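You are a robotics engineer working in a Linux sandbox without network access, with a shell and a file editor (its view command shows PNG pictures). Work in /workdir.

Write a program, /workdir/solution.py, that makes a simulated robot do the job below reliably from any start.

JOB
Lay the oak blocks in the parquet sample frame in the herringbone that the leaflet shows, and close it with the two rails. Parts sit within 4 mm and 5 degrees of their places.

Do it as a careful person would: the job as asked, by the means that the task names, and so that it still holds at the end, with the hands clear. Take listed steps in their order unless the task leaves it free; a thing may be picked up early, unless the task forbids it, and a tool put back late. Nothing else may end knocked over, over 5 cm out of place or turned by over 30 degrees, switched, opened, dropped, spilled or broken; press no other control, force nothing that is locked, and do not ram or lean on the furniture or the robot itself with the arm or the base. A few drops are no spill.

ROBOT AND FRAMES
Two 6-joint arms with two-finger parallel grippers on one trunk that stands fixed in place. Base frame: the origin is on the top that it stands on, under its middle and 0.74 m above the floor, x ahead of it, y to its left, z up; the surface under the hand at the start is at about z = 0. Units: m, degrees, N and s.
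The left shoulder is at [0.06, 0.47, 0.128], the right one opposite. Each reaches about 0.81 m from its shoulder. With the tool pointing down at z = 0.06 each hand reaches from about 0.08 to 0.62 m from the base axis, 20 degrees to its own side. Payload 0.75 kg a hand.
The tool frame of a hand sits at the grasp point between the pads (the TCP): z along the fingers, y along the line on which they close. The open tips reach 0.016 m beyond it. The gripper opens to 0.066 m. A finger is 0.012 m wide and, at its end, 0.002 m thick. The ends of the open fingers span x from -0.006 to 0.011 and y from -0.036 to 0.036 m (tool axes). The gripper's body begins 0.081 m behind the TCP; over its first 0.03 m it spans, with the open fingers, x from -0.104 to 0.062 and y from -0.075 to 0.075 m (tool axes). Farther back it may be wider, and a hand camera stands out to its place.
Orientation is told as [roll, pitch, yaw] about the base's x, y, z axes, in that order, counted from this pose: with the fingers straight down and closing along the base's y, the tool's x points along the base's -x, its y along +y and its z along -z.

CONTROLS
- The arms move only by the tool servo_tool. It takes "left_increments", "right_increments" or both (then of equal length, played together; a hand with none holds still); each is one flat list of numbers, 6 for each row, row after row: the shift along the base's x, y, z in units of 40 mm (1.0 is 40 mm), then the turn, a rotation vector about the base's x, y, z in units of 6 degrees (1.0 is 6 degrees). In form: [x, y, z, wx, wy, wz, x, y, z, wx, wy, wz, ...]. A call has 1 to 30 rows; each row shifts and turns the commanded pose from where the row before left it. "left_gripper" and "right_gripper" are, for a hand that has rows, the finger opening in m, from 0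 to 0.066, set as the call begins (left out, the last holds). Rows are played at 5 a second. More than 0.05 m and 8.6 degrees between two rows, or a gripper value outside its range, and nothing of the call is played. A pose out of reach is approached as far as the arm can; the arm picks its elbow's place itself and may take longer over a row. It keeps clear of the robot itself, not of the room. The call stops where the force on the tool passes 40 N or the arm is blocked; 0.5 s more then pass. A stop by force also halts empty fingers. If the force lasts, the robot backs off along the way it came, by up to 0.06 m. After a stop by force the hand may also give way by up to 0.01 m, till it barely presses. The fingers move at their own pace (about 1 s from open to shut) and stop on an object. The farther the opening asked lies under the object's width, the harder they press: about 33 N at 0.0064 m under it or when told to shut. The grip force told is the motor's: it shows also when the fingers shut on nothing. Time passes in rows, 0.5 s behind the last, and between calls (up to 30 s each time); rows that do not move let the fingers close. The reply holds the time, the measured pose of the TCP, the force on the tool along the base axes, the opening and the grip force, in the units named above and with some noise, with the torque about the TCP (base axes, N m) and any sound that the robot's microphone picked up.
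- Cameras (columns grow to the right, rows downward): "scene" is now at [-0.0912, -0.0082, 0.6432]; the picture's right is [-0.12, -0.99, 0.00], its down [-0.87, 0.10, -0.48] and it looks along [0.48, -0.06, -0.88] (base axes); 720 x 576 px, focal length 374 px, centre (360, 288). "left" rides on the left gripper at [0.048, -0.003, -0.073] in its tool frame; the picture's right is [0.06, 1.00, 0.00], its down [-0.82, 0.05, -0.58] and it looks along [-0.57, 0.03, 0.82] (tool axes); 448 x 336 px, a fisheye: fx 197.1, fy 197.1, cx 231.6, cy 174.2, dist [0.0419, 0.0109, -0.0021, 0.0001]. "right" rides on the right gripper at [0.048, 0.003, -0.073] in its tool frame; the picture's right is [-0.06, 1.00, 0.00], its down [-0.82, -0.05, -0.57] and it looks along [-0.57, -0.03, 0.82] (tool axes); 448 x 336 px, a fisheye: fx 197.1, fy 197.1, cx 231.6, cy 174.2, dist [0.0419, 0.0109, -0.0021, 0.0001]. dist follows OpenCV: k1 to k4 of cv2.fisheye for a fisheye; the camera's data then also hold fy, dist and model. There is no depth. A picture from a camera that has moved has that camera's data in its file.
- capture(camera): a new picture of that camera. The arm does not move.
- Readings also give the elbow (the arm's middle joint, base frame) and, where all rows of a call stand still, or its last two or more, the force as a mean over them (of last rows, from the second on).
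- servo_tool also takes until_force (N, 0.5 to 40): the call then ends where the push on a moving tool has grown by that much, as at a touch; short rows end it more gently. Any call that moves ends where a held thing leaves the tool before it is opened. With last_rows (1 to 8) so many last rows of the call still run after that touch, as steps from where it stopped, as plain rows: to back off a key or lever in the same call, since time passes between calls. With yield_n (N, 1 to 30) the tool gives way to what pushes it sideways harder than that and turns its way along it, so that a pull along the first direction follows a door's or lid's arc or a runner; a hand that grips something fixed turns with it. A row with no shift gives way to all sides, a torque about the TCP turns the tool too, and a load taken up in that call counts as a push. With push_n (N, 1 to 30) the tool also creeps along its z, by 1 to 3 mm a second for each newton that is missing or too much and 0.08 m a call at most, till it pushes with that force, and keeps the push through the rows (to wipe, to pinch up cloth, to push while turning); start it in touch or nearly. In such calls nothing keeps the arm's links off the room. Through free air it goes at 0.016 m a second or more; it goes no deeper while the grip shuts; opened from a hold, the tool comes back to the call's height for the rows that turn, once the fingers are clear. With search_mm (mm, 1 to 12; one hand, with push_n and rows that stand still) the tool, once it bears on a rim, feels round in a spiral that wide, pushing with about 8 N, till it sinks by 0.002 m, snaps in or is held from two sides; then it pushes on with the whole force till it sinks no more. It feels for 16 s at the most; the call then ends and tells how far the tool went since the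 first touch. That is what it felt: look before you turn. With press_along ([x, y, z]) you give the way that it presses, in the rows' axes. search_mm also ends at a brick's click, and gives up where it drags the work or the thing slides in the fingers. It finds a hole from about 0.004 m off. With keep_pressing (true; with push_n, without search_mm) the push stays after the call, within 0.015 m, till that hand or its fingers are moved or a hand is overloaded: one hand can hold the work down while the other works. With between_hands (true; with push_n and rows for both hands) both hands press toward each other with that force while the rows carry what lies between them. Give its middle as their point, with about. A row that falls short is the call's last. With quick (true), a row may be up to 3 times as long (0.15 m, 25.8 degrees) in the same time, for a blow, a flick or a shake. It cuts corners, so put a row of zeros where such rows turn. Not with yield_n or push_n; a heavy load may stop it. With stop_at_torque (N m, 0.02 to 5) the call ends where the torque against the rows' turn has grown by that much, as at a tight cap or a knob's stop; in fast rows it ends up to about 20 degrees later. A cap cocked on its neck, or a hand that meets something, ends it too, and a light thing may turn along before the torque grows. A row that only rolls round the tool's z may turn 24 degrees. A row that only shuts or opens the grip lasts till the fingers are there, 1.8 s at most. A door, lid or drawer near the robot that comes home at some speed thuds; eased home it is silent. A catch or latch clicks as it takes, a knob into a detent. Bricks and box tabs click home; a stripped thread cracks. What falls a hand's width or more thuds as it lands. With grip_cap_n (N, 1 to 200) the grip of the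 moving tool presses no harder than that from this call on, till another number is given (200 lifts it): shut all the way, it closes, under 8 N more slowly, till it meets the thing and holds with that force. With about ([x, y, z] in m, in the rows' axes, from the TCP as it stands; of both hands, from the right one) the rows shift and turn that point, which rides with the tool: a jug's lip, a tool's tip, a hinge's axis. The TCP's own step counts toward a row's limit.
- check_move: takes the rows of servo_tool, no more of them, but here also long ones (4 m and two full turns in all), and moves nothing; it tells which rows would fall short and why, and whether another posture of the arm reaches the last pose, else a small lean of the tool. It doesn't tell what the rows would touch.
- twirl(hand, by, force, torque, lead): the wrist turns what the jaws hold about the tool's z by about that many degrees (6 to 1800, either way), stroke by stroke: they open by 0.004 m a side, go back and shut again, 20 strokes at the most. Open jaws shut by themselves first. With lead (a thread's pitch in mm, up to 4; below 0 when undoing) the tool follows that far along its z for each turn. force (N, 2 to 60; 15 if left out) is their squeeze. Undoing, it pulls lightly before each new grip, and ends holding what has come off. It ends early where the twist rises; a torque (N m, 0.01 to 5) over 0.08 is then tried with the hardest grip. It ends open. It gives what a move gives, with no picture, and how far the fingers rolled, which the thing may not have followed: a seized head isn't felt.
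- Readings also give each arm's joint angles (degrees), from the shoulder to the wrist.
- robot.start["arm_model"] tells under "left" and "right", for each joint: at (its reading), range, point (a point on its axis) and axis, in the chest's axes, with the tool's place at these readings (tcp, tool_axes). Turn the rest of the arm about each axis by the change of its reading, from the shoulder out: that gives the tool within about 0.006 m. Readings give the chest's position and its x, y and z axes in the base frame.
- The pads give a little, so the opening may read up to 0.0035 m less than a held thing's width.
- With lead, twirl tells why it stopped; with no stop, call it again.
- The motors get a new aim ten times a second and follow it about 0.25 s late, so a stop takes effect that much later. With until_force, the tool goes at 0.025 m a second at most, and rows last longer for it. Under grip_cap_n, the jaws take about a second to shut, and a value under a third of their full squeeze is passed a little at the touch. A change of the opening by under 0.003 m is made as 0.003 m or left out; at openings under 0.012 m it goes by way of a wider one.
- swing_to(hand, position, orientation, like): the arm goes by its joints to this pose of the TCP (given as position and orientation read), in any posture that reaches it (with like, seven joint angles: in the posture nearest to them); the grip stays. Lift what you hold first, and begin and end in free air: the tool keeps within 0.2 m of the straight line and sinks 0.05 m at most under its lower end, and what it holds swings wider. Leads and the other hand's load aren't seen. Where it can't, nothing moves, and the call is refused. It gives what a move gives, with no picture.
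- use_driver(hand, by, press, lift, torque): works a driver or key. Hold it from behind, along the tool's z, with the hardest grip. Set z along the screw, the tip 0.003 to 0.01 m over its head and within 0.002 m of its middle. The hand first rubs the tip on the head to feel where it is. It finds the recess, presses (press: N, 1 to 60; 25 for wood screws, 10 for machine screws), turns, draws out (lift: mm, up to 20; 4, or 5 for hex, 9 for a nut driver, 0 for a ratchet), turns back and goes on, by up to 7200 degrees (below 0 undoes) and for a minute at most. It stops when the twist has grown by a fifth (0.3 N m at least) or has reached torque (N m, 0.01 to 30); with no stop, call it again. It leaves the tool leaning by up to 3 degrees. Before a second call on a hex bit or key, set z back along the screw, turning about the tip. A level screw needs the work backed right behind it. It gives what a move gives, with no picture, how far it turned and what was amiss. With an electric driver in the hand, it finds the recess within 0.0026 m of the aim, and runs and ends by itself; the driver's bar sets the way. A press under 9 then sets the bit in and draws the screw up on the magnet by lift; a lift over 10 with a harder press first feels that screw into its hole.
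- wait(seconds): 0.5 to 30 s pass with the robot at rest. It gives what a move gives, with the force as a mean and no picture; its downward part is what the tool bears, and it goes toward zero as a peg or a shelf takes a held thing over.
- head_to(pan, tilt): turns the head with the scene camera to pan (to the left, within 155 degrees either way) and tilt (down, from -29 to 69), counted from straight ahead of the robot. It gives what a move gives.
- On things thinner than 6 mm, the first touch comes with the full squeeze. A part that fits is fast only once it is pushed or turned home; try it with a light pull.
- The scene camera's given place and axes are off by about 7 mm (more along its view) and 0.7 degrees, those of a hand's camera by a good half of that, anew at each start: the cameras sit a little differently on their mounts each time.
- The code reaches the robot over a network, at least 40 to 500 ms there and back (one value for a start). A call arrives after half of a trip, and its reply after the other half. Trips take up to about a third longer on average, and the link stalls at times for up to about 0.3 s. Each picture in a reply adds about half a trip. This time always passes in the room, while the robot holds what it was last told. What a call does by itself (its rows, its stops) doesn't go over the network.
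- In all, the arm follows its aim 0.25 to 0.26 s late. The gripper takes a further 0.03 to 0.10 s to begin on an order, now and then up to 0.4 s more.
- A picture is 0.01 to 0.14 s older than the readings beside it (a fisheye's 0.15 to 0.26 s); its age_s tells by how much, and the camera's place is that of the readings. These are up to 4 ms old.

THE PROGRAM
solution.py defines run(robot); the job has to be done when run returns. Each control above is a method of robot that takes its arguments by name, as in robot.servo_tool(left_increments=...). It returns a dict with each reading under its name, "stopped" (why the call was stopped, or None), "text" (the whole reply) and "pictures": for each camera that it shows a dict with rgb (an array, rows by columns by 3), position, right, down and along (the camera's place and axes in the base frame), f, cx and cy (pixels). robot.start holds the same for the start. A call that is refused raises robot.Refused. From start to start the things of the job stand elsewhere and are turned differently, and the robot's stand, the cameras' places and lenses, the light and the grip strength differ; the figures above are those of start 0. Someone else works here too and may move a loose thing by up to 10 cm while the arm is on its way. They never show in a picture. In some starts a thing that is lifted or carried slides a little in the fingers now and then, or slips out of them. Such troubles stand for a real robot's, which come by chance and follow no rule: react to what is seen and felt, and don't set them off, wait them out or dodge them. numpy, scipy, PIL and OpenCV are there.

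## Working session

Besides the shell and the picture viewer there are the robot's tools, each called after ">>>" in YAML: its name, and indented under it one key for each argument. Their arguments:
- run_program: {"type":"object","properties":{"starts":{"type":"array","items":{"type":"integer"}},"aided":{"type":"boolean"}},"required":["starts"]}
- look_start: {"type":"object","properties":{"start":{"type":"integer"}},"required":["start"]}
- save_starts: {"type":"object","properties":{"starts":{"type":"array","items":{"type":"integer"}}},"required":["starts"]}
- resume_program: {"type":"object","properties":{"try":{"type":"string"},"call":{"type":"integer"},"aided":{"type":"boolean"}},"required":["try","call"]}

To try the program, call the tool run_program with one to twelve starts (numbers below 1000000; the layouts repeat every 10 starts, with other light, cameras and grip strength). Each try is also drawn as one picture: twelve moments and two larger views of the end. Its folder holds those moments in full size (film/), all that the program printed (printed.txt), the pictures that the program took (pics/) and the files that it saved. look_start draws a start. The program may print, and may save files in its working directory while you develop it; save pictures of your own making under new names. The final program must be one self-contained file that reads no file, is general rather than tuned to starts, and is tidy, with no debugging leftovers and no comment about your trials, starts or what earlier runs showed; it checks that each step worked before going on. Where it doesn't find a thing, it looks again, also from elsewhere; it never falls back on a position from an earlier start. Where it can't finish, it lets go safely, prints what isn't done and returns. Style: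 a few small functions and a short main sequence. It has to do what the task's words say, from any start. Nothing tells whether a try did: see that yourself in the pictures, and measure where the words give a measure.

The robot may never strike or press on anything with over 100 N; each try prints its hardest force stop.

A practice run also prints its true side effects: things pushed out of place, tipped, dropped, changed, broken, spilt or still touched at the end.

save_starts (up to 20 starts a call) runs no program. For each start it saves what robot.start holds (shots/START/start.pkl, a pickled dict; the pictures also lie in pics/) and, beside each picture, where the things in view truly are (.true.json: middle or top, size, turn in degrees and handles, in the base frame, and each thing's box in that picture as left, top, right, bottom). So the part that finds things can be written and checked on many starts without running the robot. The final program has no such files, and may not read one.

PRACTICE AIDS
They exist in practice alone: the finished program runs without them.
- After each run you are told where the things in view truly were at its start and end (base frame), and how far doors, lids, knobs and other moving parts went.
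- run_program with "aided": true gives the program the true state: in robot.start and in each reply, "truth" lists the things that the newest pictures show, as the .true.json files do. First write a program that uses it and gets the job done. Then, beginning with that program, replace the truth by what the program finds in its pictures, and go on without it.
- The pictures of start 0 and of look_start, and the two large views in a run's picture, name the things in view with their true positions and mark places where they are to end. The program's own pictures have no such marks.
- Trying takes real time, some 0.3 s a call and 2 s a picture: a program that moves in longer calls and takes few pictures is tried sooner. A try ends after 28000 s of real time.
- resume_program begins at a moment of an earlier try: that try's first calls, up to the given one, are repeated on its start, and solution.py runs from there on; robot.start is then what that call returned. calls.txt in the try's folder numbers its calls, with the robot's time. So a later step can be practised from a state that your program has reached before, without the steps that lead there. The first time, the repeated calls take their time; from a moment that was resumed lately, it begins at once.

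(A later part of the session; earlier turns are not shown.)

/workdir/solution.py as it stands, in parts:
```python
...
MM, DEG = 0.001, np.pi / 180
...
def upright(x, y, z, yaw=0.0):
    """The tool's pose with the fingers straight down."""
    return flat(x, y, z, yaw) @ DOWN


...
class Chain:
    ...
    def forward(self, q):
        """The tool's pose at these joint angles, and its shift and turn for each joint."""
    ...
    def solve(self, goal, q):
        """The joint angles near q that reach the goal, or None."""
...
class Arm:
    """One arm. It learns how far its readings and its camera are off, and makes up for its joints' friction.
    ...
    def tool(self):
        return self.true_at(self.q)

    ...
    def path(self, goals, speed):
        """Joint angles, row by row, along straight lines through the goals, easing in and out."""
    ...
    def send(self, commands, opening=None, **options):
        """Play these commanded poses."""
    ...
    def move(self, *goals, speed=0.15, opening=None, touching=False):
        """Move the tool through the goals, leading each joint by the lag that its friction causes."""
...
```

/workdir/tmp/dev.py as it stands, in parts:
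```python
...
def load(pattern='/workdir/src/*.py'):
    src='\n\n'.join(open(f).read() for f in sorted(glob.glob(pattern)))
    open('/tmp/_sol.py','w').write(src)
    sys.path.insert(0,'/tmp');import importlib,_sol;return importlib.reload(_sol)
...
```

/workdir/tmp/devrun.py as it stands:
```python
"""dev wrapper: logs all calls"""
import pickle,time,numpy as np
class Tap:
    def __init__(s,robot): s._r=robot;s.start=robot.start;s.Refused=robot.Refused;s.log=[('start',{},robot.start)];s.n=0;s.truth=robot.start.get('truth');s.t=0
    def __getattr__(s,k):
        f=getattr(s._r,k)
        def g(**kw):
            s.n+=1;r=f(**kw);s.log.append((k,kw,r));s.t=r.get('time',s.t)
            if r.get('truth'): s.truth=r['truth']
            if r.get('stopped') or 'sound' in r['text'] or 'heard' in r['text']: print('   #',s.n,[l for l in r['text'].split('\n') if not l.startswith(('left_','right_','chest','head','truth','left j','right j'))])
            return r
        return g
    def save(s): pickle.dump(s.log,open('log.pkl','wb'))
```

```bash
cd /workdir; cat > tmp/an7.py <<'E'
import pickle,numpy as np,sys
np.set_printoptions(linewidth=220,suppress=True,precision=2,formatter={'float':lambda x:'%5.2f'%x})
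D=np.pi/180
TR=pickle.load(open(sys.argv[1],'rb'))
po=None
for name,tag,(start,at,way,order,q,sag),err in TR[int(sys.argv[2]):int(sys.argv[3])]:
    if po is not None:
        print('%-6s'%tag,'dcmd',(order-po)/D if tag!='far' else 'x'*35+'  ','dq',(q-start)/D if tag!='far' else 'x'*35+'  ','lag',(q-order)/D)
    po=order
E
python tmp/an7.py runs/005_start1/trace.pkl 0 57
```

```text
down   dcmd [-1.07  1.59  3.21  2.21 -3.95 -1.09] dq [-0.86  1.42  2.54  1.85 -3.82 -1.40] lag [ 0.28 -0.68  0.51 -0.55 -0.02  0.20]
fix0   dcmd [ 0.59  0.17 -1.34 -1.24 -0.13  1.10] dq [ 0.24  0.33 -0.75 -0.73 -0.20  1.02] lag [-0.07 -0.51  1.10 -0.04 -0.09  0.11]
fix1   dcmd [-0.45 -1.56  1.41  1.09  0.48 -0.71] dq [ 0.05 -0.17  0.52  0.52  0.36 -0.15] lag [ 0.43  0.88  0.21 -0.62 -0.21  0.68]
fix2   dcmd [-0.10 -0.02 -1.11 -1.03 -0.73 -0.17] dq [-0.18 -0.00 -0.51 -0.60 -0.25 -0.35] lag [ 0.35  0.90  0.80 -0.19  0.27  0.50]
down2  dcmd [ 0.45  2.96  3.24  1.18 -3.43  0.57] dq [ 0.35  1.43  2.84  0.83 -3.60  0.69] lag [ 0.24 -0.64  0.40 -0.53  0.09  0.62]
fixb   dcmd [-0.67  0.12 -1.60 -1.26  0.59 -0.92] dq [-0.49  0.33 -0.95 -1.04  0.20 -0.93] lag [ 0.42 -0.44  1.05 -0.32 -0.30  0.61]
far    dcmd xxxxxxxxxxxxxxxxxxxxxxxxxxxxxxxxxxx   dq xxxxxxxxxxxxxxxxxxxxxxxxxxxxxxxxxxx   lag [ 0.18  0.64  0.91 -0.13 -0.47 -0.08]
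down   dcmd [ 0.55  3.79  3.68 -1.77 -4.92  1.56] dq [ 0.24  2.30  3.27 -1.34 -4.66  1.48] lag [-0.14 -0.85  0.49  0.31 -0.21 -0.17]
fix0   dcmd [-0.43  0.11 -1.56  1.15  0.62 -0.70] dq [-0.05  0.53 -1.11  0.60  0.54 -0.43] lag [ 0.24 -0.43  0.94 -0.24 -0.29  0.11]
fix1   dcmd [-0.00 -1.82  1.55 -1.05 -0.80  0.50] dq [-0.31 -0.90  0.97 -0.50 -0.52  0.32] lag [-0.07  0.49  0.36  0.31 -0.01 -0.08]
fix2   dcmd [ 0.40  1.88 -1.41  1.05  0.60 -0.59] dq [ 0.32  0.66 -0.62  0.65  0.02 -0.38] lag [-0.14 -0.73  1.15 -0.09 -0.59  0.14]
down2  dcmd [ 0.00  1.69  3.08 -1.18 -4.04  0.57] dq [ 0.09  1.55  2.50 -1.19 -3.65  0.68] lag [-0.05 -0.87  0.57 -0.09 -0.21  0.25]
fixb   dcmd [-0.42  0.13 -1.40  1.58  0.47 -0.88] dq [-0.18  0.31 -0.87  1.30  0.35 -0.85] lag [ 0.19 -0.70  1.10 -0.37 -0.34  0.28]
far    dcmd xxxxxxxxxxxxxxxxxxxxxxxxxxxxxxxxxxx   dq xxxxxxxxxxxxxxxxxxxxxxxxxxxxxxxxxxx   lag [-0.06 -0.40  1.08 -0.33 -0.46  0.06]
down   dcmd [-0.52  1.07  4.06  1.53 -4.74 -0.50] dq [-0.08  1.15  3.15  1.00 -4.31  0.08] lag [ 0.39 -0.32  0.17 -0.85 -0.03  0.65]
fix0   dcmd [-0.03 -1.46 -1.06 -1.08 -0.01 -0.20] dq [-0.07 -0.06 -0.43 -0.44 -0.00 -0.41] lag [ 0.35  1.08  0.81 -0.21 -0.02  0.44]
fix1   dcmd [ 0.00 -0.04  1.34  0.96  0.00  0.61] dq [-0.04 -0.15  0.89  0.62 -0.15  0.42] lag [ 0.30  0.97  0.36 -0.55 -0.17  0.25]
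fix2   dcmd [ 0.43  1.42 -1.53 -1.25  0.44 -0.61] dq [-0.03  0.20 -1.16 -0.74  0.53 -0.25] lag [-0.15 -0.25  0.73 -0.04 -0.09  0.61]
down2  dcmd [ 0.07  1.47  3.44  1.08 -4.19  0.43] dq [ 0.41  1.34  3.00  0.31 -4.04  0.39] lag [ 0.19 -0.37  0.29 -0.80  0.06  0.57]
fixb   dcmd [-0.70  0.12 -1.54 -0.84  0.72 -0.74] dq [-0.67  0.13 -0.80 -0.10  0.25 -1.02] lag [ 0.22 -0.36  1.03 -0.07 -0.41  0.29]
far    dcmd xxxxxxxxxxxxxxxxxxxxxxxxxxxxxxxxxxx   dq xxxxxxxxxxxxxxxxxxxxxxxxxxxxxxxxxxx   lag [ 0.32  0.43  0.02 -0.13 -0.26  0.68]
down   dcmd [ 0.00  4.37  2.79 -1.51 -5.74  1.36] dq [-0.29  3.05  3.14 -1.18 -5.63  0.43] lag [ 0.02 -0.89  0.38  0.19 -0.15 -0.25]
fix0   dcmd [ 0.38 -1.48 -1.34  1.25  0.76  0.53] dq [ 0.25 -0.39 -0.66  0.64  0.41  0.93] lag [-0.10  0.20  1.06 -0.41 -0.51  0.15]
fix1   dcmd [ 0.00  1.69  1.29 -0.97 -0.52 -0.76] dq [-0.02  0.68  0.47 -0.41  0.07 -0.62] lag [-0.12 -0.81  0.24  0.14  0.08  0.29]
fix2   dcmd [ 0.05 -1.74 -1.15  1.02 -0.13  0.62] dq [-0.03 -0.59 -0.65  0.77 -0.03  0.09] lag [-0.20  0.34  0.74 -0.10  0.18 -0.24]
down2  dcmd [ 0.06  3.78  3.51 -1.34 -4.29  0.12] dq [ 0.05  2.10  3.54 -0.74 -4.72  0.13] lag [-0.21 -1.34  0.76  0.49 -0.25 -0.23]
fixb   dcmd [ 0.03  0.29 -2.03  1.00  0.86  0.00] dq [ 0.13  0.84 -1.84  0.48  0.89  0.16] lag [-0.11 -0.78  0.95 -0.03 -0.22 -0.07]
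far    dcmd xxxxxxxxxxxxxxxxxxxxxxxxxxxxxxxxxxx   dq xxxxxxxxxxxxxxxxxxxxxxxxxxxxxxxxxxx   lag [-0.17 -0.37  1.04 -0.26 -0.54 -0.31]
down   dcmd [ 0.15  1.07  3.55  1.82 -4.24  0.40] dq [ 0.25  0.97  3.02  1.42 -3.69  0.84] lag [-0.07 -0.47  0.51 -0.66  0.01  0.13]
fix0   dcmd [-0.48  0.09 -1.47 -1.20 -0.10 -0.84] dq [-0.23  0.01 -0.41 -0.65 -0.57 -0.52] lag [ 0.18 -0.55  1.58 -0.10 -0.46  0.45]
fix1   dcmd [ 0.54  0.09 -0.04  1.05  0.90  0.48] dq [ 0.25  0.22 -0.58  0.55  0.97  0.18] lag [-0.11 -0.42  1.03 -0.60 -0.39  0.15]
fix2   dcmd [-0.51 -1.54  1.52 -1.11 -0.95 -0.50] dq [-0.22 -0.34  1.26 -0.53 -0.96 -0.55] lag [ 0.18  0.77  0.77 -0.02 -0.40  0.10]
down2  dcmd [ 0.48  2.96  1.15  1.00 -2.79  0.84] dq [ 0.14  1.50  1.21  0.53 -2.80  0.45] lag [-0.17 -0.69  0.83 -0.49 -0.42 -0.28]
fixb   dcmd [ 0.00  0.06 -1.06 -1.10 -0.00 -0.00] dq [ 0.02  0.17 -0.65 -0.71  0.02  0.39] lag [-0.15 -0.58  1.24 -0.11 -0.40  0.10]
far    dcmd xxxxxxxxxxxxxxxxxxxxxxxxxxxxxxxxxxx   dq xxxxxxxxxxxxxxxxxxxxxxxxxxxxxxxxxxx   lag [ 0.07  0.41  0.58  0.08 -0.48  0.41]
down   dcmd [ 0.78  3.36  2.73 -1.76 -5.41  2.35] dq [ 0.06  2.33  2.51 -1.07 -4.91  1.05] lag [-0.65 -0.62  0.35  0.77  0.02 -0.89]
fix0   dcmd [ 0.32 -1.75  0.23  0.90 -0.08  0.89] dq [ 0.58 -0.45  0.24  0.31 -0.30  1.15] lag [-0.38  0.68  0.36  0.18 -0.21 -0.63]
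fix1   dcmd [-0.66  1.49  0.01 -1.00  0.66 -0.63] dq [-0.47  0.40  0.03 -0.83  0.71 -0.31] lag [-0.20 -0.42  0.38  0.35 -0.16 -0.31]
fix2   dcmd [ 0.61 -1.71 -1.01  1.42 -0.93  0.48] dq [ 0.48 -0.54 -0.68  1.22 -0.64  0.35] lag [-0.33  0.75  0.71  0.15  0.13 -0.45]
down2  dcmd [-0.67  3.40  3.50 -1.39 -3.47 -0.67] dq [-0.44  1.91  3.22 -1.03 -3.58 -0.36] lag [-0.10 -0.74  0.44  0.51  0.01 -0.14]
fixb   dcmd [ 0.54  0.09 -1.73  1.23  0.54  0.49] dq [ 0.23  0.26 -1.17  1.12  0.26 -0.02] lag [-0.42 -0.57  1.00  0.39 -0.27 -0.66]
far    dcmd xxxxxxxxxxxxxxxxxxxxxxxxxxxxxxxxxxx   dq xxxxxxxxxxxxxxxxxxxxxxxxxxxxxxxxxxx   lag [ 0.05  0.61 -0.41 -0.59  1.20  0.03]
down   dcmd [-0.55 -1.47  5.21  2.57 -5.82 -0.63] dq [-0.17 -0.05  4.76  2.13 -5.59 -0.35] lag [ 0.43  2.03 -0.86 -1.03  1.43  0.31]
fix0   dcmd [ 0.00 -0.06 -1.54 -1.15  0.64  0.52] dq [-0.00  0.05 -1.16 -0.70  0.52  0.37] lag [ 0.43  2.15 -0.48 -0.58  1.31  0.16]
fix1   dcmd [ 0.00 -0.04  1.60  1.14 -0.76 -0.65] dq [-0.01 -0.17  1.32  0.81 -0.74 -0.00] lag [ 0.41  2.02 -0.76 -0.90  1.33  0.81]
fix2   dcmd [ 0.01  1.50 -1.71 -1.27  0.86 -0.25] dq [-0.08 -0.04 -0.49 -0.89  0.06 -0.57] lag [ 0.33  0.49  0.45 -0.52  0.52  0.48]
down2  dcmd [ 0.37  0.85  3.33  1.20 -3.35  0.72] dq [ 0.14  0.95  2.08  0.79 -2.39  0.54] lag [ 0.10  0.59 -0.80 -0.94  1.48  0.30]
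fixb   dcmd [-0.44 -1.50  0.25 -1.17 -0.51 -0.62] dq [-0.12 -0.11  0.36 -0.62 -0.41 -0.52] lag [ 0.43  1.97 -0.70 -0.39  1.58  0.40]
far    dcmd xxxxxxxxxxxxxxxxxxxxxxxxxxxxxxxxxxx   dq xxxxxxxxxxxxxxxxxxxxxxxxxxxxxxxxxxx   lag [ 0.09  0.28 -0.03  0.26 -0.00  0.19]
down   dcmd [ 1.10  5.45  2.17 -2.20 -4.47  0.88] dq [ 0.59  4.40  2.53 -2.15 -4.38  0.47] lag [-0.41 -0.76  0.34  0.31  0.09 -0.22]
fix0   dcmd [ 0.10 -1.75 -1.36  1.53  0.79  0.00] dq [ 0.24 -0.69 -0.78  1.11  0.40 -0.21] lag [-0.27  0.30  0.91 -0.11 -0.30 -0.43]
fix1   dcmd [-0.51  1.73  1.42 -1.18 -0.48  0.23] dq [-0.47  0.68  0.60 -0.52  0.18  0.18] lag [-0.23 -0.75  0.09  0.56  0.36 -0.47]
fix2   dcmd [ 0.74 -1.74 -1.16  0.92 -0.21  0.04] dq [ 0.68 -0.68 -0.55  0.51 -0.23  0.33] lag [-0.30  0.31  0.70  0.15  0.34 -0.18]
down2  dcmd [-0.74  3.92  3.41 -1.15 -4.22 -0.69] dq [-0.63  2.62  3.23 -0.82 -4.54 -0.90] lag [-0.19 -0.98  0.52  0.48  0.02 -0.39]
fixb   dcmd [ 0.70 -1.50 -1.82  1.24  0.75  1.01] dq [ 0.54 -0.38 -1.23  0.72  0.32  1.04] lag [-0.34  0.14  1.12 -0.05 -0.42 -0.36]
far    dcmd xxxxxxxxxxxxxxxxxxxxxxxxxxxxxxxxxxx   dq xxxxxxxxxxxxxxxxxxxxxxxxxxxxxxxxxxx   lag [-0.00 -0.55  1.23 -0.66 -0.69  0.40]
```

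```bash
cd /workdir; cat > tmp/e3.py <<'E'
import sys; sys.path.insert(0,'/workdir/tmp')
from devrun import *
def run(robot):
    np.set_printoptions(linewidth=200,suppress=True,precision=1)
    robot=Tap(robot);L=[]
    arms=[Arm(robot,'left'),Arm(robot,'right')]
    for a in arms:
        a.move(upright(*a.tool[:2,3],0.28),upright(0.25,0.55*a.side,0.28))
    a=arms[0]
    a.move(upright(0.3,0.1,0.12))
    q0=a.chain.solve(a.command,a.q)
    def go(tag,q,n=1):
        a.send([a.chain.forward(q)[0]]*n);L.append((tag,robot.t,q,a.q))
    for i in range(10): go('still',q0)
    q=q0
    for d,n in((0.15,16),(-0.15,28),(0.15,20)):
        for i in range(n): q=q+d*DEG;go('step',q)
    for i in range(6): go('still',q)
    for k in range(4):
        for s in (1,-1):
            go('big',q+s*2*DEG);go('back',q);go('still',q);go('still3',q,5)
    pickle.dump(L,open('trace.pkl','wb'));robot.save()
E
cat src/*.py tmp/e3.py > solution.py
```

```text
(no output)
```

>>> run_program:
  starts: [1]
  aided: true

```text
start 1: the program ran to its end; ended at 125 s after 115 calls; force stops 0; side effects: none; picture: runs/006_start1/film.png
truly, at the start (base frame, m): long light oak block middle [0.251, 0.305, 0.01], turned -8.0 degrees; long light oak block middle [0.263, -0.289, 0.01], turned 3.0 degrees; long light oak block middle [0.265, 0.37, 0.01], turned 0.0 degrees; square light oak block middle [0.406, 0.357, 0.01], turned 6.0 degrees; square dark oak block middle [0.415, -0.42, 0.01], turned -13.0 degrees; long light oak block middle [0.231, -0.35, 0.01], turned 1.0 degrees; long dark oak block middle [0.259, 0.465, 0.01], turned -21.0 degrees; short dark oak block middle [0.41, 0.277, 0.01], turned -37.0 degrees; short dark oak block middle [0.384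, -0.351, 0.01], turned 0.0 degrees; long dark oak block middle [0.261, -0.465, 0.01], turned 28.0 degrees; square dark oak block middle [0.379, 0.478, 0.01], turned 34.0 degrees; long dark oak block middle [0.43, -0.283, 0.01], turned -1.0 degrees; short frame rail middle [0.238, 0.222, 0.01], turned 3.0 degrees; long frame rail middle [0.32, -0.211, 0.01], turned 6.0 degrees
truly, at the end (base frame, m): long light oak block middle [0.251, 0.305, 0.01], turned -8.0 degrees; long light oak block middle [0.263, -0.289, 0.01], turned 3.0 degrees; long light oak block middle [0.265, 0.37, 0.01], turned 0.0 degrees; square light oak block middle [0.406, 0.357, 0.01], turned 6.0 degrees; square dark oak block middle [0.415, -0.42, 0.01], turned -13.0 degrees; long light oak block middle [0.231, -0.35, 0.01], turned 1.0 degrees; long dark oak block middle [0.259, 0.465, 0.01], turned -21.0 degrees; short dark oak block middle [0.41, 0.277, 0.01], turned -37.0 degrees; short dark oak block middle [0.384, -0.351, 0.01], turned 0.0 degrees; long dark oak block middle [0.261, -0.465, 0.01], turned 28.0 degrees; square dark oak block middle [0.379, 0.478, 0.01], turned 34.0 degrees; long dark oak block middle [0.43, -0.283, 0.01], turned -1.0 degrees; short frame rail middle [0.238, 0.222, 0.01], turned 3.0 degrees; long frame rail middle [0.32, -0.211, 0.01], turned 6.0 degrees; parquet leaflet middle [0.596, 0.061, 0.133], turned -96.0 degrees
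```

```bash
cd /workdir; cat > tmp/an8.py <<'E'
import pickle,numpy as np,sys
np.set_printoptions(linewidth=220,suppress=True,precision=2,formatter={'float':lambda x:'%5.2f'%x})
D=np.pi/180
L=pickle.load(open(sys.argv[1],'rb'))
q0=L[0][2]
for tag,t,c,q in L:
    print('%-6s %5.1f %5.2f'%(tag,t,(c-q0)[0]/D),(q-c)/D)
E
python tmp/an8.py runs/006_start1/trace.pkl
```

```text
still   13.2  0.00 [ 0.04 -0.55  1.35 -0.28 -0.64  0.08]
still   14.1  0.00 [ 0.05 -0.54  1.31 -0.28 -0.61  0.09]
still   15.0  0.00 [ 0.06 -0.52  1.29 -0.28 -0.60  0.10]
still   15.9  0.00 [ 0.05 -0.50  1.24 -0.28 -0.57  0.09]
still   16.9  0.00 [ 0.06 -0.49  1.22 -0.28 -0.57 -0.00]
still   17.8  0.00 [ 0.11 -0.50  1.26 -0.37 -0.65  0.07]
still   18.8  0.00 [ 0.10 -0.47  1.22 -0.37 -0.64  0.07]
still   19.7  0.00 [ 0.11 -0.46  1.18 -0.37 -0.61  0.07]
still   20.6  0.00 [ 0.11 -0.46  1.18 -0.37 -0.61  0.07]
still   21.5  0.00 [ 0.12 -0.45  1.16 -0.37 -0.60  0.08]
step    22.6  0.15 [-0.02 -0.41  1.01 -0.31 -0.68 -0.01]
step    23.6  0.30 [ 0.09 -0.40  0.92 -0.53 -0.38  0.21]
step    24.5  0.45 [ 0.09 -0.39  0.71 -0.55 -0.45  0.18]
step    25.6  0.60 [ 0.26 -0.40  0.59 -0.65 -0.25  0.33]
step    26.6  0.75 [ 0.13 -0.55  0.65 -0.53 -0.46  0.12]
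step    27.5  0.90 [ 0.15 -0.62  0.64 -0.61 -0.55  0.12]
step    28.4  1.05 [ 0.03 -0.38  0.61 -0.39 -0.42  0.30]
step    29.4  1.20 [-0.00 -0.45  0.49 -0.60 -0.36  0.27]
step    30.5  1.35 [ 0.17 -0.54  0.61 -0.72 -0.49  0.42]
step    31.4  1.50 [ 0.10 -0.57  0.56 -0.69 -0.53  0.40]
step    32.4  1.65 [ 0.08 -0.53  0.46 -0.54 -0.41  0.38]
step    33.3  1.80 [ 0.21 -0.67  0.78 -0.60 -0.54  0.47]
step    34.2  1.95 [ 0.09 -0.44  0.68 -0.50 -0.53  0.35]
step    35.2  2.10 [ 0.19 -0.53  0.61 -0.64 -0.58  0.43]
step    36.1  2.25 [ 0.01 -0.57  0.67 -0.44 -0.64  0.23]
step    37.1  2.40 [ 0.28 -0.64  0.79 -0.66 -0.75  0.50]
step    38.1  2.25 [ 0.47 -0.37  0.96 -0.53 -0.29  0.67]
step    39.0  2.10 [ 0.46 -0.24  1.08 -0.40 -0.08  0.67]
step    40.0  1.95 [ 0.50 -0.07  1.12 -0.23 -0.29  0.73]
step    40.9  1.80 [ 0.38  0.10  1.22 -0.12 -0.11  0.62]
step    41.9  1.65 [ 0.38  0.26  0.93 -0.37 -0.08  0.67]
step    42.9  1.50 [ 0.40  0.40  1.07 -0.30 -0.42  0.74]
step    43.8  1.35 [ 0.40  0.53  1.19 -0.49 -0.28  0.74]
step    44.8  1.20 [ 0.39  0.61  1.36 -0.44 -0.13  0.76]
step    45.7  1.05 [ 0.25  0.74  1.34 -0.24 -0.19  0.12]
step    46.6  0.90 [ 0.36  0.67  1.39 -0.31 -0.55  0.23]
step    47.7  0.75 [ 0.30  0.83  1.25 -0.15 -0.34  0.26]
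step    48.8  0.60 [ 0.42  0.87  1.17 -0.48 -0.25  0.44]
step    49.7  0.45 [ 0.27  1.04  1.11 -0.30  0.00  0.28]
step    50.6  0.30 [ 0.43  0.90  1.21 -0.43 -0.03  0.42]
step    51.5  0.15 [ 0.41  0.94  1.08 -0.42 -0.04  0.46]
step    52.4  0.00 [ 0.53  0.85  1.11 -0.47 -0.35  0.64]
step    53.4 -0.15 [ 0.48  0.96  0.97 -0.33 -0.25  0.58]
step    54.3 -0.30 [ 0.32  1.17  0.83 -0.13  0.04  0.51]
step    55.2 -0.45 [ 0.36  0.94  0.96 -0.23 -0.16  0.61]
step    56.2 -0.60 [ 0.42  0.95  1.16 -0.43 -0.13  0.67]
step    57.1 -0.75 [ 0.23  0.97  1.19 -0.26  0.03  0.47]
step    58.0 -0.90 [ 0.36  0.94  1.17 -0.17 -0.10  0.51]
step    58.9 -1.05 [ 0.48  0.99  0.97 -0.43 -0.00  0.72]
step    59.9 -1.20 [ 0.41  0.78  1.11 -0.34 -0.50  0.66]
step    60.8 -1.35 [ 0.29  0.84  1.22 -0.12 -0.31  0.51]
step    61.7 -1.50 [ 0.42  0.99  1.24 -0.42 -0.09  0.56]
step    62.7 -1.65 [ 0.44  0.92  1.22 -0.30 -0.06  0.66]
step    63.6 -1.80 [ 0.52  0.90  1.15 -0.26 -0.06  0.84]
step    64.5 -1.65 [ 0.32  0.72  0.98 -0.52 -0.36  0.56]
step    65.5 -1.50 [ 0.18  0.56  0.80 -0.73 -0.40  0.44]
step    66.4 -1.35 [ 0.02  0.35  0.74 -0.48 -0.43  0.28]
step    67.3 -1.20 [ 0.01  0.21  0.58 -0.61 -0.44  0.27]
step    68.2 -1.05 [ 0.09  0.05  0.49 -0.59 -0.15  0.31]
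step    69.2 -0.90 [ 0.19 -0.12  0.80 -0.70 -0.46  0.42]
step    70.2 -0.75 [ 0.05 -0.23  0.60 -0.50 -0.38  0.19]
step    71.1 -0.60 [-0.04 -0.40  0.69 -0.39 -0.58  0.04]
step    72.2 -0.45 [ 0.04 -0.55  0.77 -0.63 -0.64  0.16]
step    73.2 -0.30 [-0.04 -0.27  0.63 -0.37 -0.38  0.08]
step    74.1 -0.15 [ 0.08 -0.38  0.70 -0.55 -0.56  0.12]
step    75.0  0.00 [ 0.23 -0.40  0.64 -0.56 -0.58  0.73]
step    76.0  0.15 [ 0.15 -0.43  0.56 -0.69 -0.56  0.55]
step    76.9  0.30 [ 0.07 -0.32  0.38 -0.59 -0.19  0.50]
step    77.8  0.45 [ 0.07 -0.38  0.56 -0.55 -0.30  0.35]
step    78.8  0.60 [ 0.05 -0.51  0.59 -0.57 -0.45  0.40]
step    79.7  0.75 [ 0.23 -0.37  0.48 -0.70 -0.56  0.57]
step    80.7  0.90 [ 0.21 -0.53  0.69 -0.74 -0.65  0.52]
step    81.6  1.05 [ 0.12 -0.43  0.56 -0.56 -0.42  0.43]
step    82.6  1.20 [ 0.16 -0.58  0.59 -0.63 -0.47  0.44]
still   83.5  1.20 [ 0.16 -0.60  0.65 -0.63 -0.51  0.45]
still   84.5  1.20 [ 0.19 -0.56  0.62 -0.68 -0.43  0.49]
still   85.4  1.20 [ 0.19 -0.56  0.66 -0.68 -0.47  0.48]
still   86.3  1.20 [ 0.24 -0.45  0.65 -0.64 -0.44  0.52]
still   87.2  1.20 [ 0.25 -0.45  0.67 -0.64 -0.46  0.53]
still   88.2  1.20 [ 0.25 -0.44  0.68 -0.64 -0.47  0.54]
big     89.1  3.20 [ 0.32 -0.45  0.23 -0.57 -0.44  0.23]
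back    90.1  1.20 [ 0.21  1.10  0.88 -0.18  0.14  0.29]
still   91.0  1.20 [ 0.25  1.01  0.83 -0.30  0.10  0.38]
still3  92.8  1.20 [ 0.22  1.00  0.69 -0.25  0.16  0.33]
big     93.7 -0.80 [ 0.14  1.13  0.94 -0.04  0.03  0.43]
back    94.6  1.20 [ 0.23 -0.51  0.23 -0.67 -0.32  0.33]
still   95.5  1.20 [ 0.24 -0.52  0.42 -0.64 -0.36  0.33]
still3  97.3  1.20 [ 0.24 -0.46  0.41 -0.60 -0.27  0.31]
big     98.2  3.20 [ 0.32 -0.90  0.76 -0.53 -0.83  0.13]
back    99.2  1.20 [ 0.21  1.00  1.10 -0.17  0.25  0.58]
still  100.2  1.20 [ 0.16  1.01  0.90 -0.16  0.22  0.44]
still3 101.9  1.20 [ 0.18  0.95  0.88 -0.21  0.16  0.37]
big    102.8 -0.80 [ 0.24  0.83  1.23 -0.18  0.07  0.66]
back   103.8  1.20 [ 0.31 -0.64  0.69 -0.52 -0.68  0.57]
still  104.8  1.20 [ 0.31 -0.65  0.76 -0.53 -0.53  0.57]
still3 106.5  1.20 [ 0.30 -0.56  0.71 -0.50 -0.41  0.55]
big    107.5  3.20 [ 0.31 -0.67  0.47 -0.72 -0.55  0.47]
back   108.4  1.20 [ 0.57  0.87  1.38 -0.34 -0.37  0.91]
still  109.3  1.20 [ 0.57  0.86  1.32 -0.38 -0.42  0.83]
still3 111.0  1.20 [ 0.53  0.79  1.27 -0.34 -0.40  0.78]
big    112.0 -0.80 [ 0.49  0.89  1.18 -0.18  0.06  0.72]
back   112.9  1.20 [ 0.18 -0.66  0.54 -0.76 -0.53  0.31]
still  113.8  1.20 [ 0.24 -0.60  0.60 -0.77 -0.42  0.46]
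still3 115.6  1.20 [ 0.21 -0.60  0.67 -0.69 -0.45  0.41]
big    116.5  3.20 [ 0.18 -0.95  0.76 -0.71 -0.64  0.24]
back   117.4  1.20 [ 0.29  0.87  1.05 -0.19  0.30  0.67]
still  118.4  1.20 [ 0.25  0.85  0.99 -0.18  0.16  0.64]
still3 120.1  1.20 [ 0.26  0.75  1.02 -0.22  0.08  0.67]
big    121.0 -0.80 [ 0.41  1.09  1.09 -0.18 -0.05  0.85]
back   122.0  1.20 [ 0.37 -0.29 -0.17 -0.61 -0.22  0.55]
still  123.0  1.20 [ 0.36 -0.27 -0.08 -0.42 -0.23  0.59]
still3 124.7  1.20 [ 0.35 -0.20 -0.10 -0.39 -0.14  0.56]
```

```bash
cd /workdir; cat > tmp/an9.py <<'E'
import json,pickle,glob,numpy as np
for s in range(10):
    T=json.load(open(glob.glob(f'shots/{s}/pics/*scene*.true.json')[0]))
    T=T if isinstance(T,list) else T.get('things',T)
    print(s,[{k:v for k,v in t.items() if k not in('name','box')} for t in T if 'leaf' in t['name']])
st=pickle.load(open('shots/0/start.pkl','rb'))
print(st['arm_model']['left']['range'],st['arm_model']['right']['range'])
E
python tmp/an9.py; cat tmp/t_survey.py; ls runs/006_start1 runs/006_start1/film
```

```text
0 [{'centre': [0.587, 0.013, 0.133], 'size': [0.42, 0.193, 0.265], 'yaw': -97.0, 'tilt': 0, 'foot_top_z': [0.0, 0.265]}]
1 []
2 []
3 [{'centre': [0.62, -0.018, 0.133], 'size': [0.42, 0.193, 0.265], 'yaw': -91.0, 'tilt': 0, 'foot_top_z': [0.0, 0.265]}]
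4 []
5 [{'centre': [0.59, 0.072, 0.133], 'size': [0.42, 0.193, 0.265], 'yaw': -93.0, 'tilt': 0, 'foot_top_z': [0.0, 0.265]}]
6 []
7 [{'centre': [0.602, 0.098, 0.133], 'size': [0.42, 0.193, 0.265], 'yaw': -101.0, 'tilt': 0, 'foot_top_z': [0.0, 0.265]}]
8 [{'centre': [0.616, 0.061, 0.133], 'size': [0.42, 0.193, 0.265], 'yaw': -95.0, 'tilt': 0, 'foot_top_z': [0.0, 0.265]}]
9 [{'centre': [0.633, 0.065, 0.133], 'size': [0.42, 0.193, 0.265], 'yaw': -91.0, 'tilt': 0, 'foot_top_z': [0.0, 0.265]}]
[[-175.0, 175.0], [-104.0, 70.0], [0.0, 0.0], [2.0, 178.0], [-175.0, 175.0], [-105.0, 126.0], [-175.0, 175.0]] [[-175.0, 175.0], [-104.0, 70.0], [0.0, 0.0], [2.0, 178.0], [-175.0, 175.0], [-105.0, 126.0], [-175.0, 175.0]]
import sys; sys.path.insert(0,'tmp')
from dev import *
import json,time
ims=[]
for i in map(int,sys.argv[1:]):
    d=pickle.load(open(f'shots/{i}/start.pkl','rb'));TB=truth_boxes(json.load(open(f'shots/{i}/pics/000_scene.true.json'))['things'])
    t=time.time();v=View(d['pictures']['scene']);maps=colour_maps(v);F=find_frame(v,maps);t1=time.time()-t
    if F is None: print(i,'no frame');continue
    fb=[b.at(F@b.T) for b in FRAME];parts=find_on_table(v,maps,PLACES,fb)
    for k in range(2):
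        tl=fit_edges(v,fb+parts,[],[Freedom([v],spread_of((0,0,7*MM),(.7*DEG,.7*DEG,0))),Freedom(fb,sliding(.01,DEG))]+[Freedom([p],sliding(.01,2*DEG)) for p in parts])
    t2=time.time()-t
    # rigid 2d align to truth
    pr=[(p,min([b for b in TB if alike(b,p)],key=lambda b:norm(b.centre-p.centre))) for p in parts]
    A=np.array([p.centre[0]+1j*p.centre[1] for p,b in pr]);Bt=np.array([b.centre[0]+1j*b.centre[1] for p,b in pr]);r=((Bt-Bt.mean())*np.conj(A-A.mean())).sum();r/=abs(r)
    e=np.abs((A-A.mean())*r+Bt.mean()-Bt);F=fb[0].T@inv(FRAME[0].T);f=(F[0,3]+1j*F[1,3]-A.mean())*r+Bt.mean()
    print(i,len(parts),'err max %.1f med %.1f'%(e.max()*1e3,np.median(e)*1e3),'shift %.1f rot %.2f'%(abs(A.mean()-Bt.mean())*1e3,np.angle(r)/DEG),'frame',np.round(f*1000,1),'%.1f'%((yaw_of(F)+np.angle(r))/DEG),'minsup %.2f'%min(support(tl,p) for p in parts),'t %.1f %.1f'%(t1,t2),[name_of(b) for b in TB if all(b is not q for p,q in pr)])
runs/006_start1:
calls.txt
film
film.png
log.pkl
pics
printed.txt
solution.py
trace.pkl

runs/006_start1/film:
00_0s.png
01_13s.png
02_25s.png
03_36s.png
04_48s.png
05_59s.png
06_70s.png
07_82s.png
08_93s.png
09_104s.png
10_117s.png
11_125s.png
```

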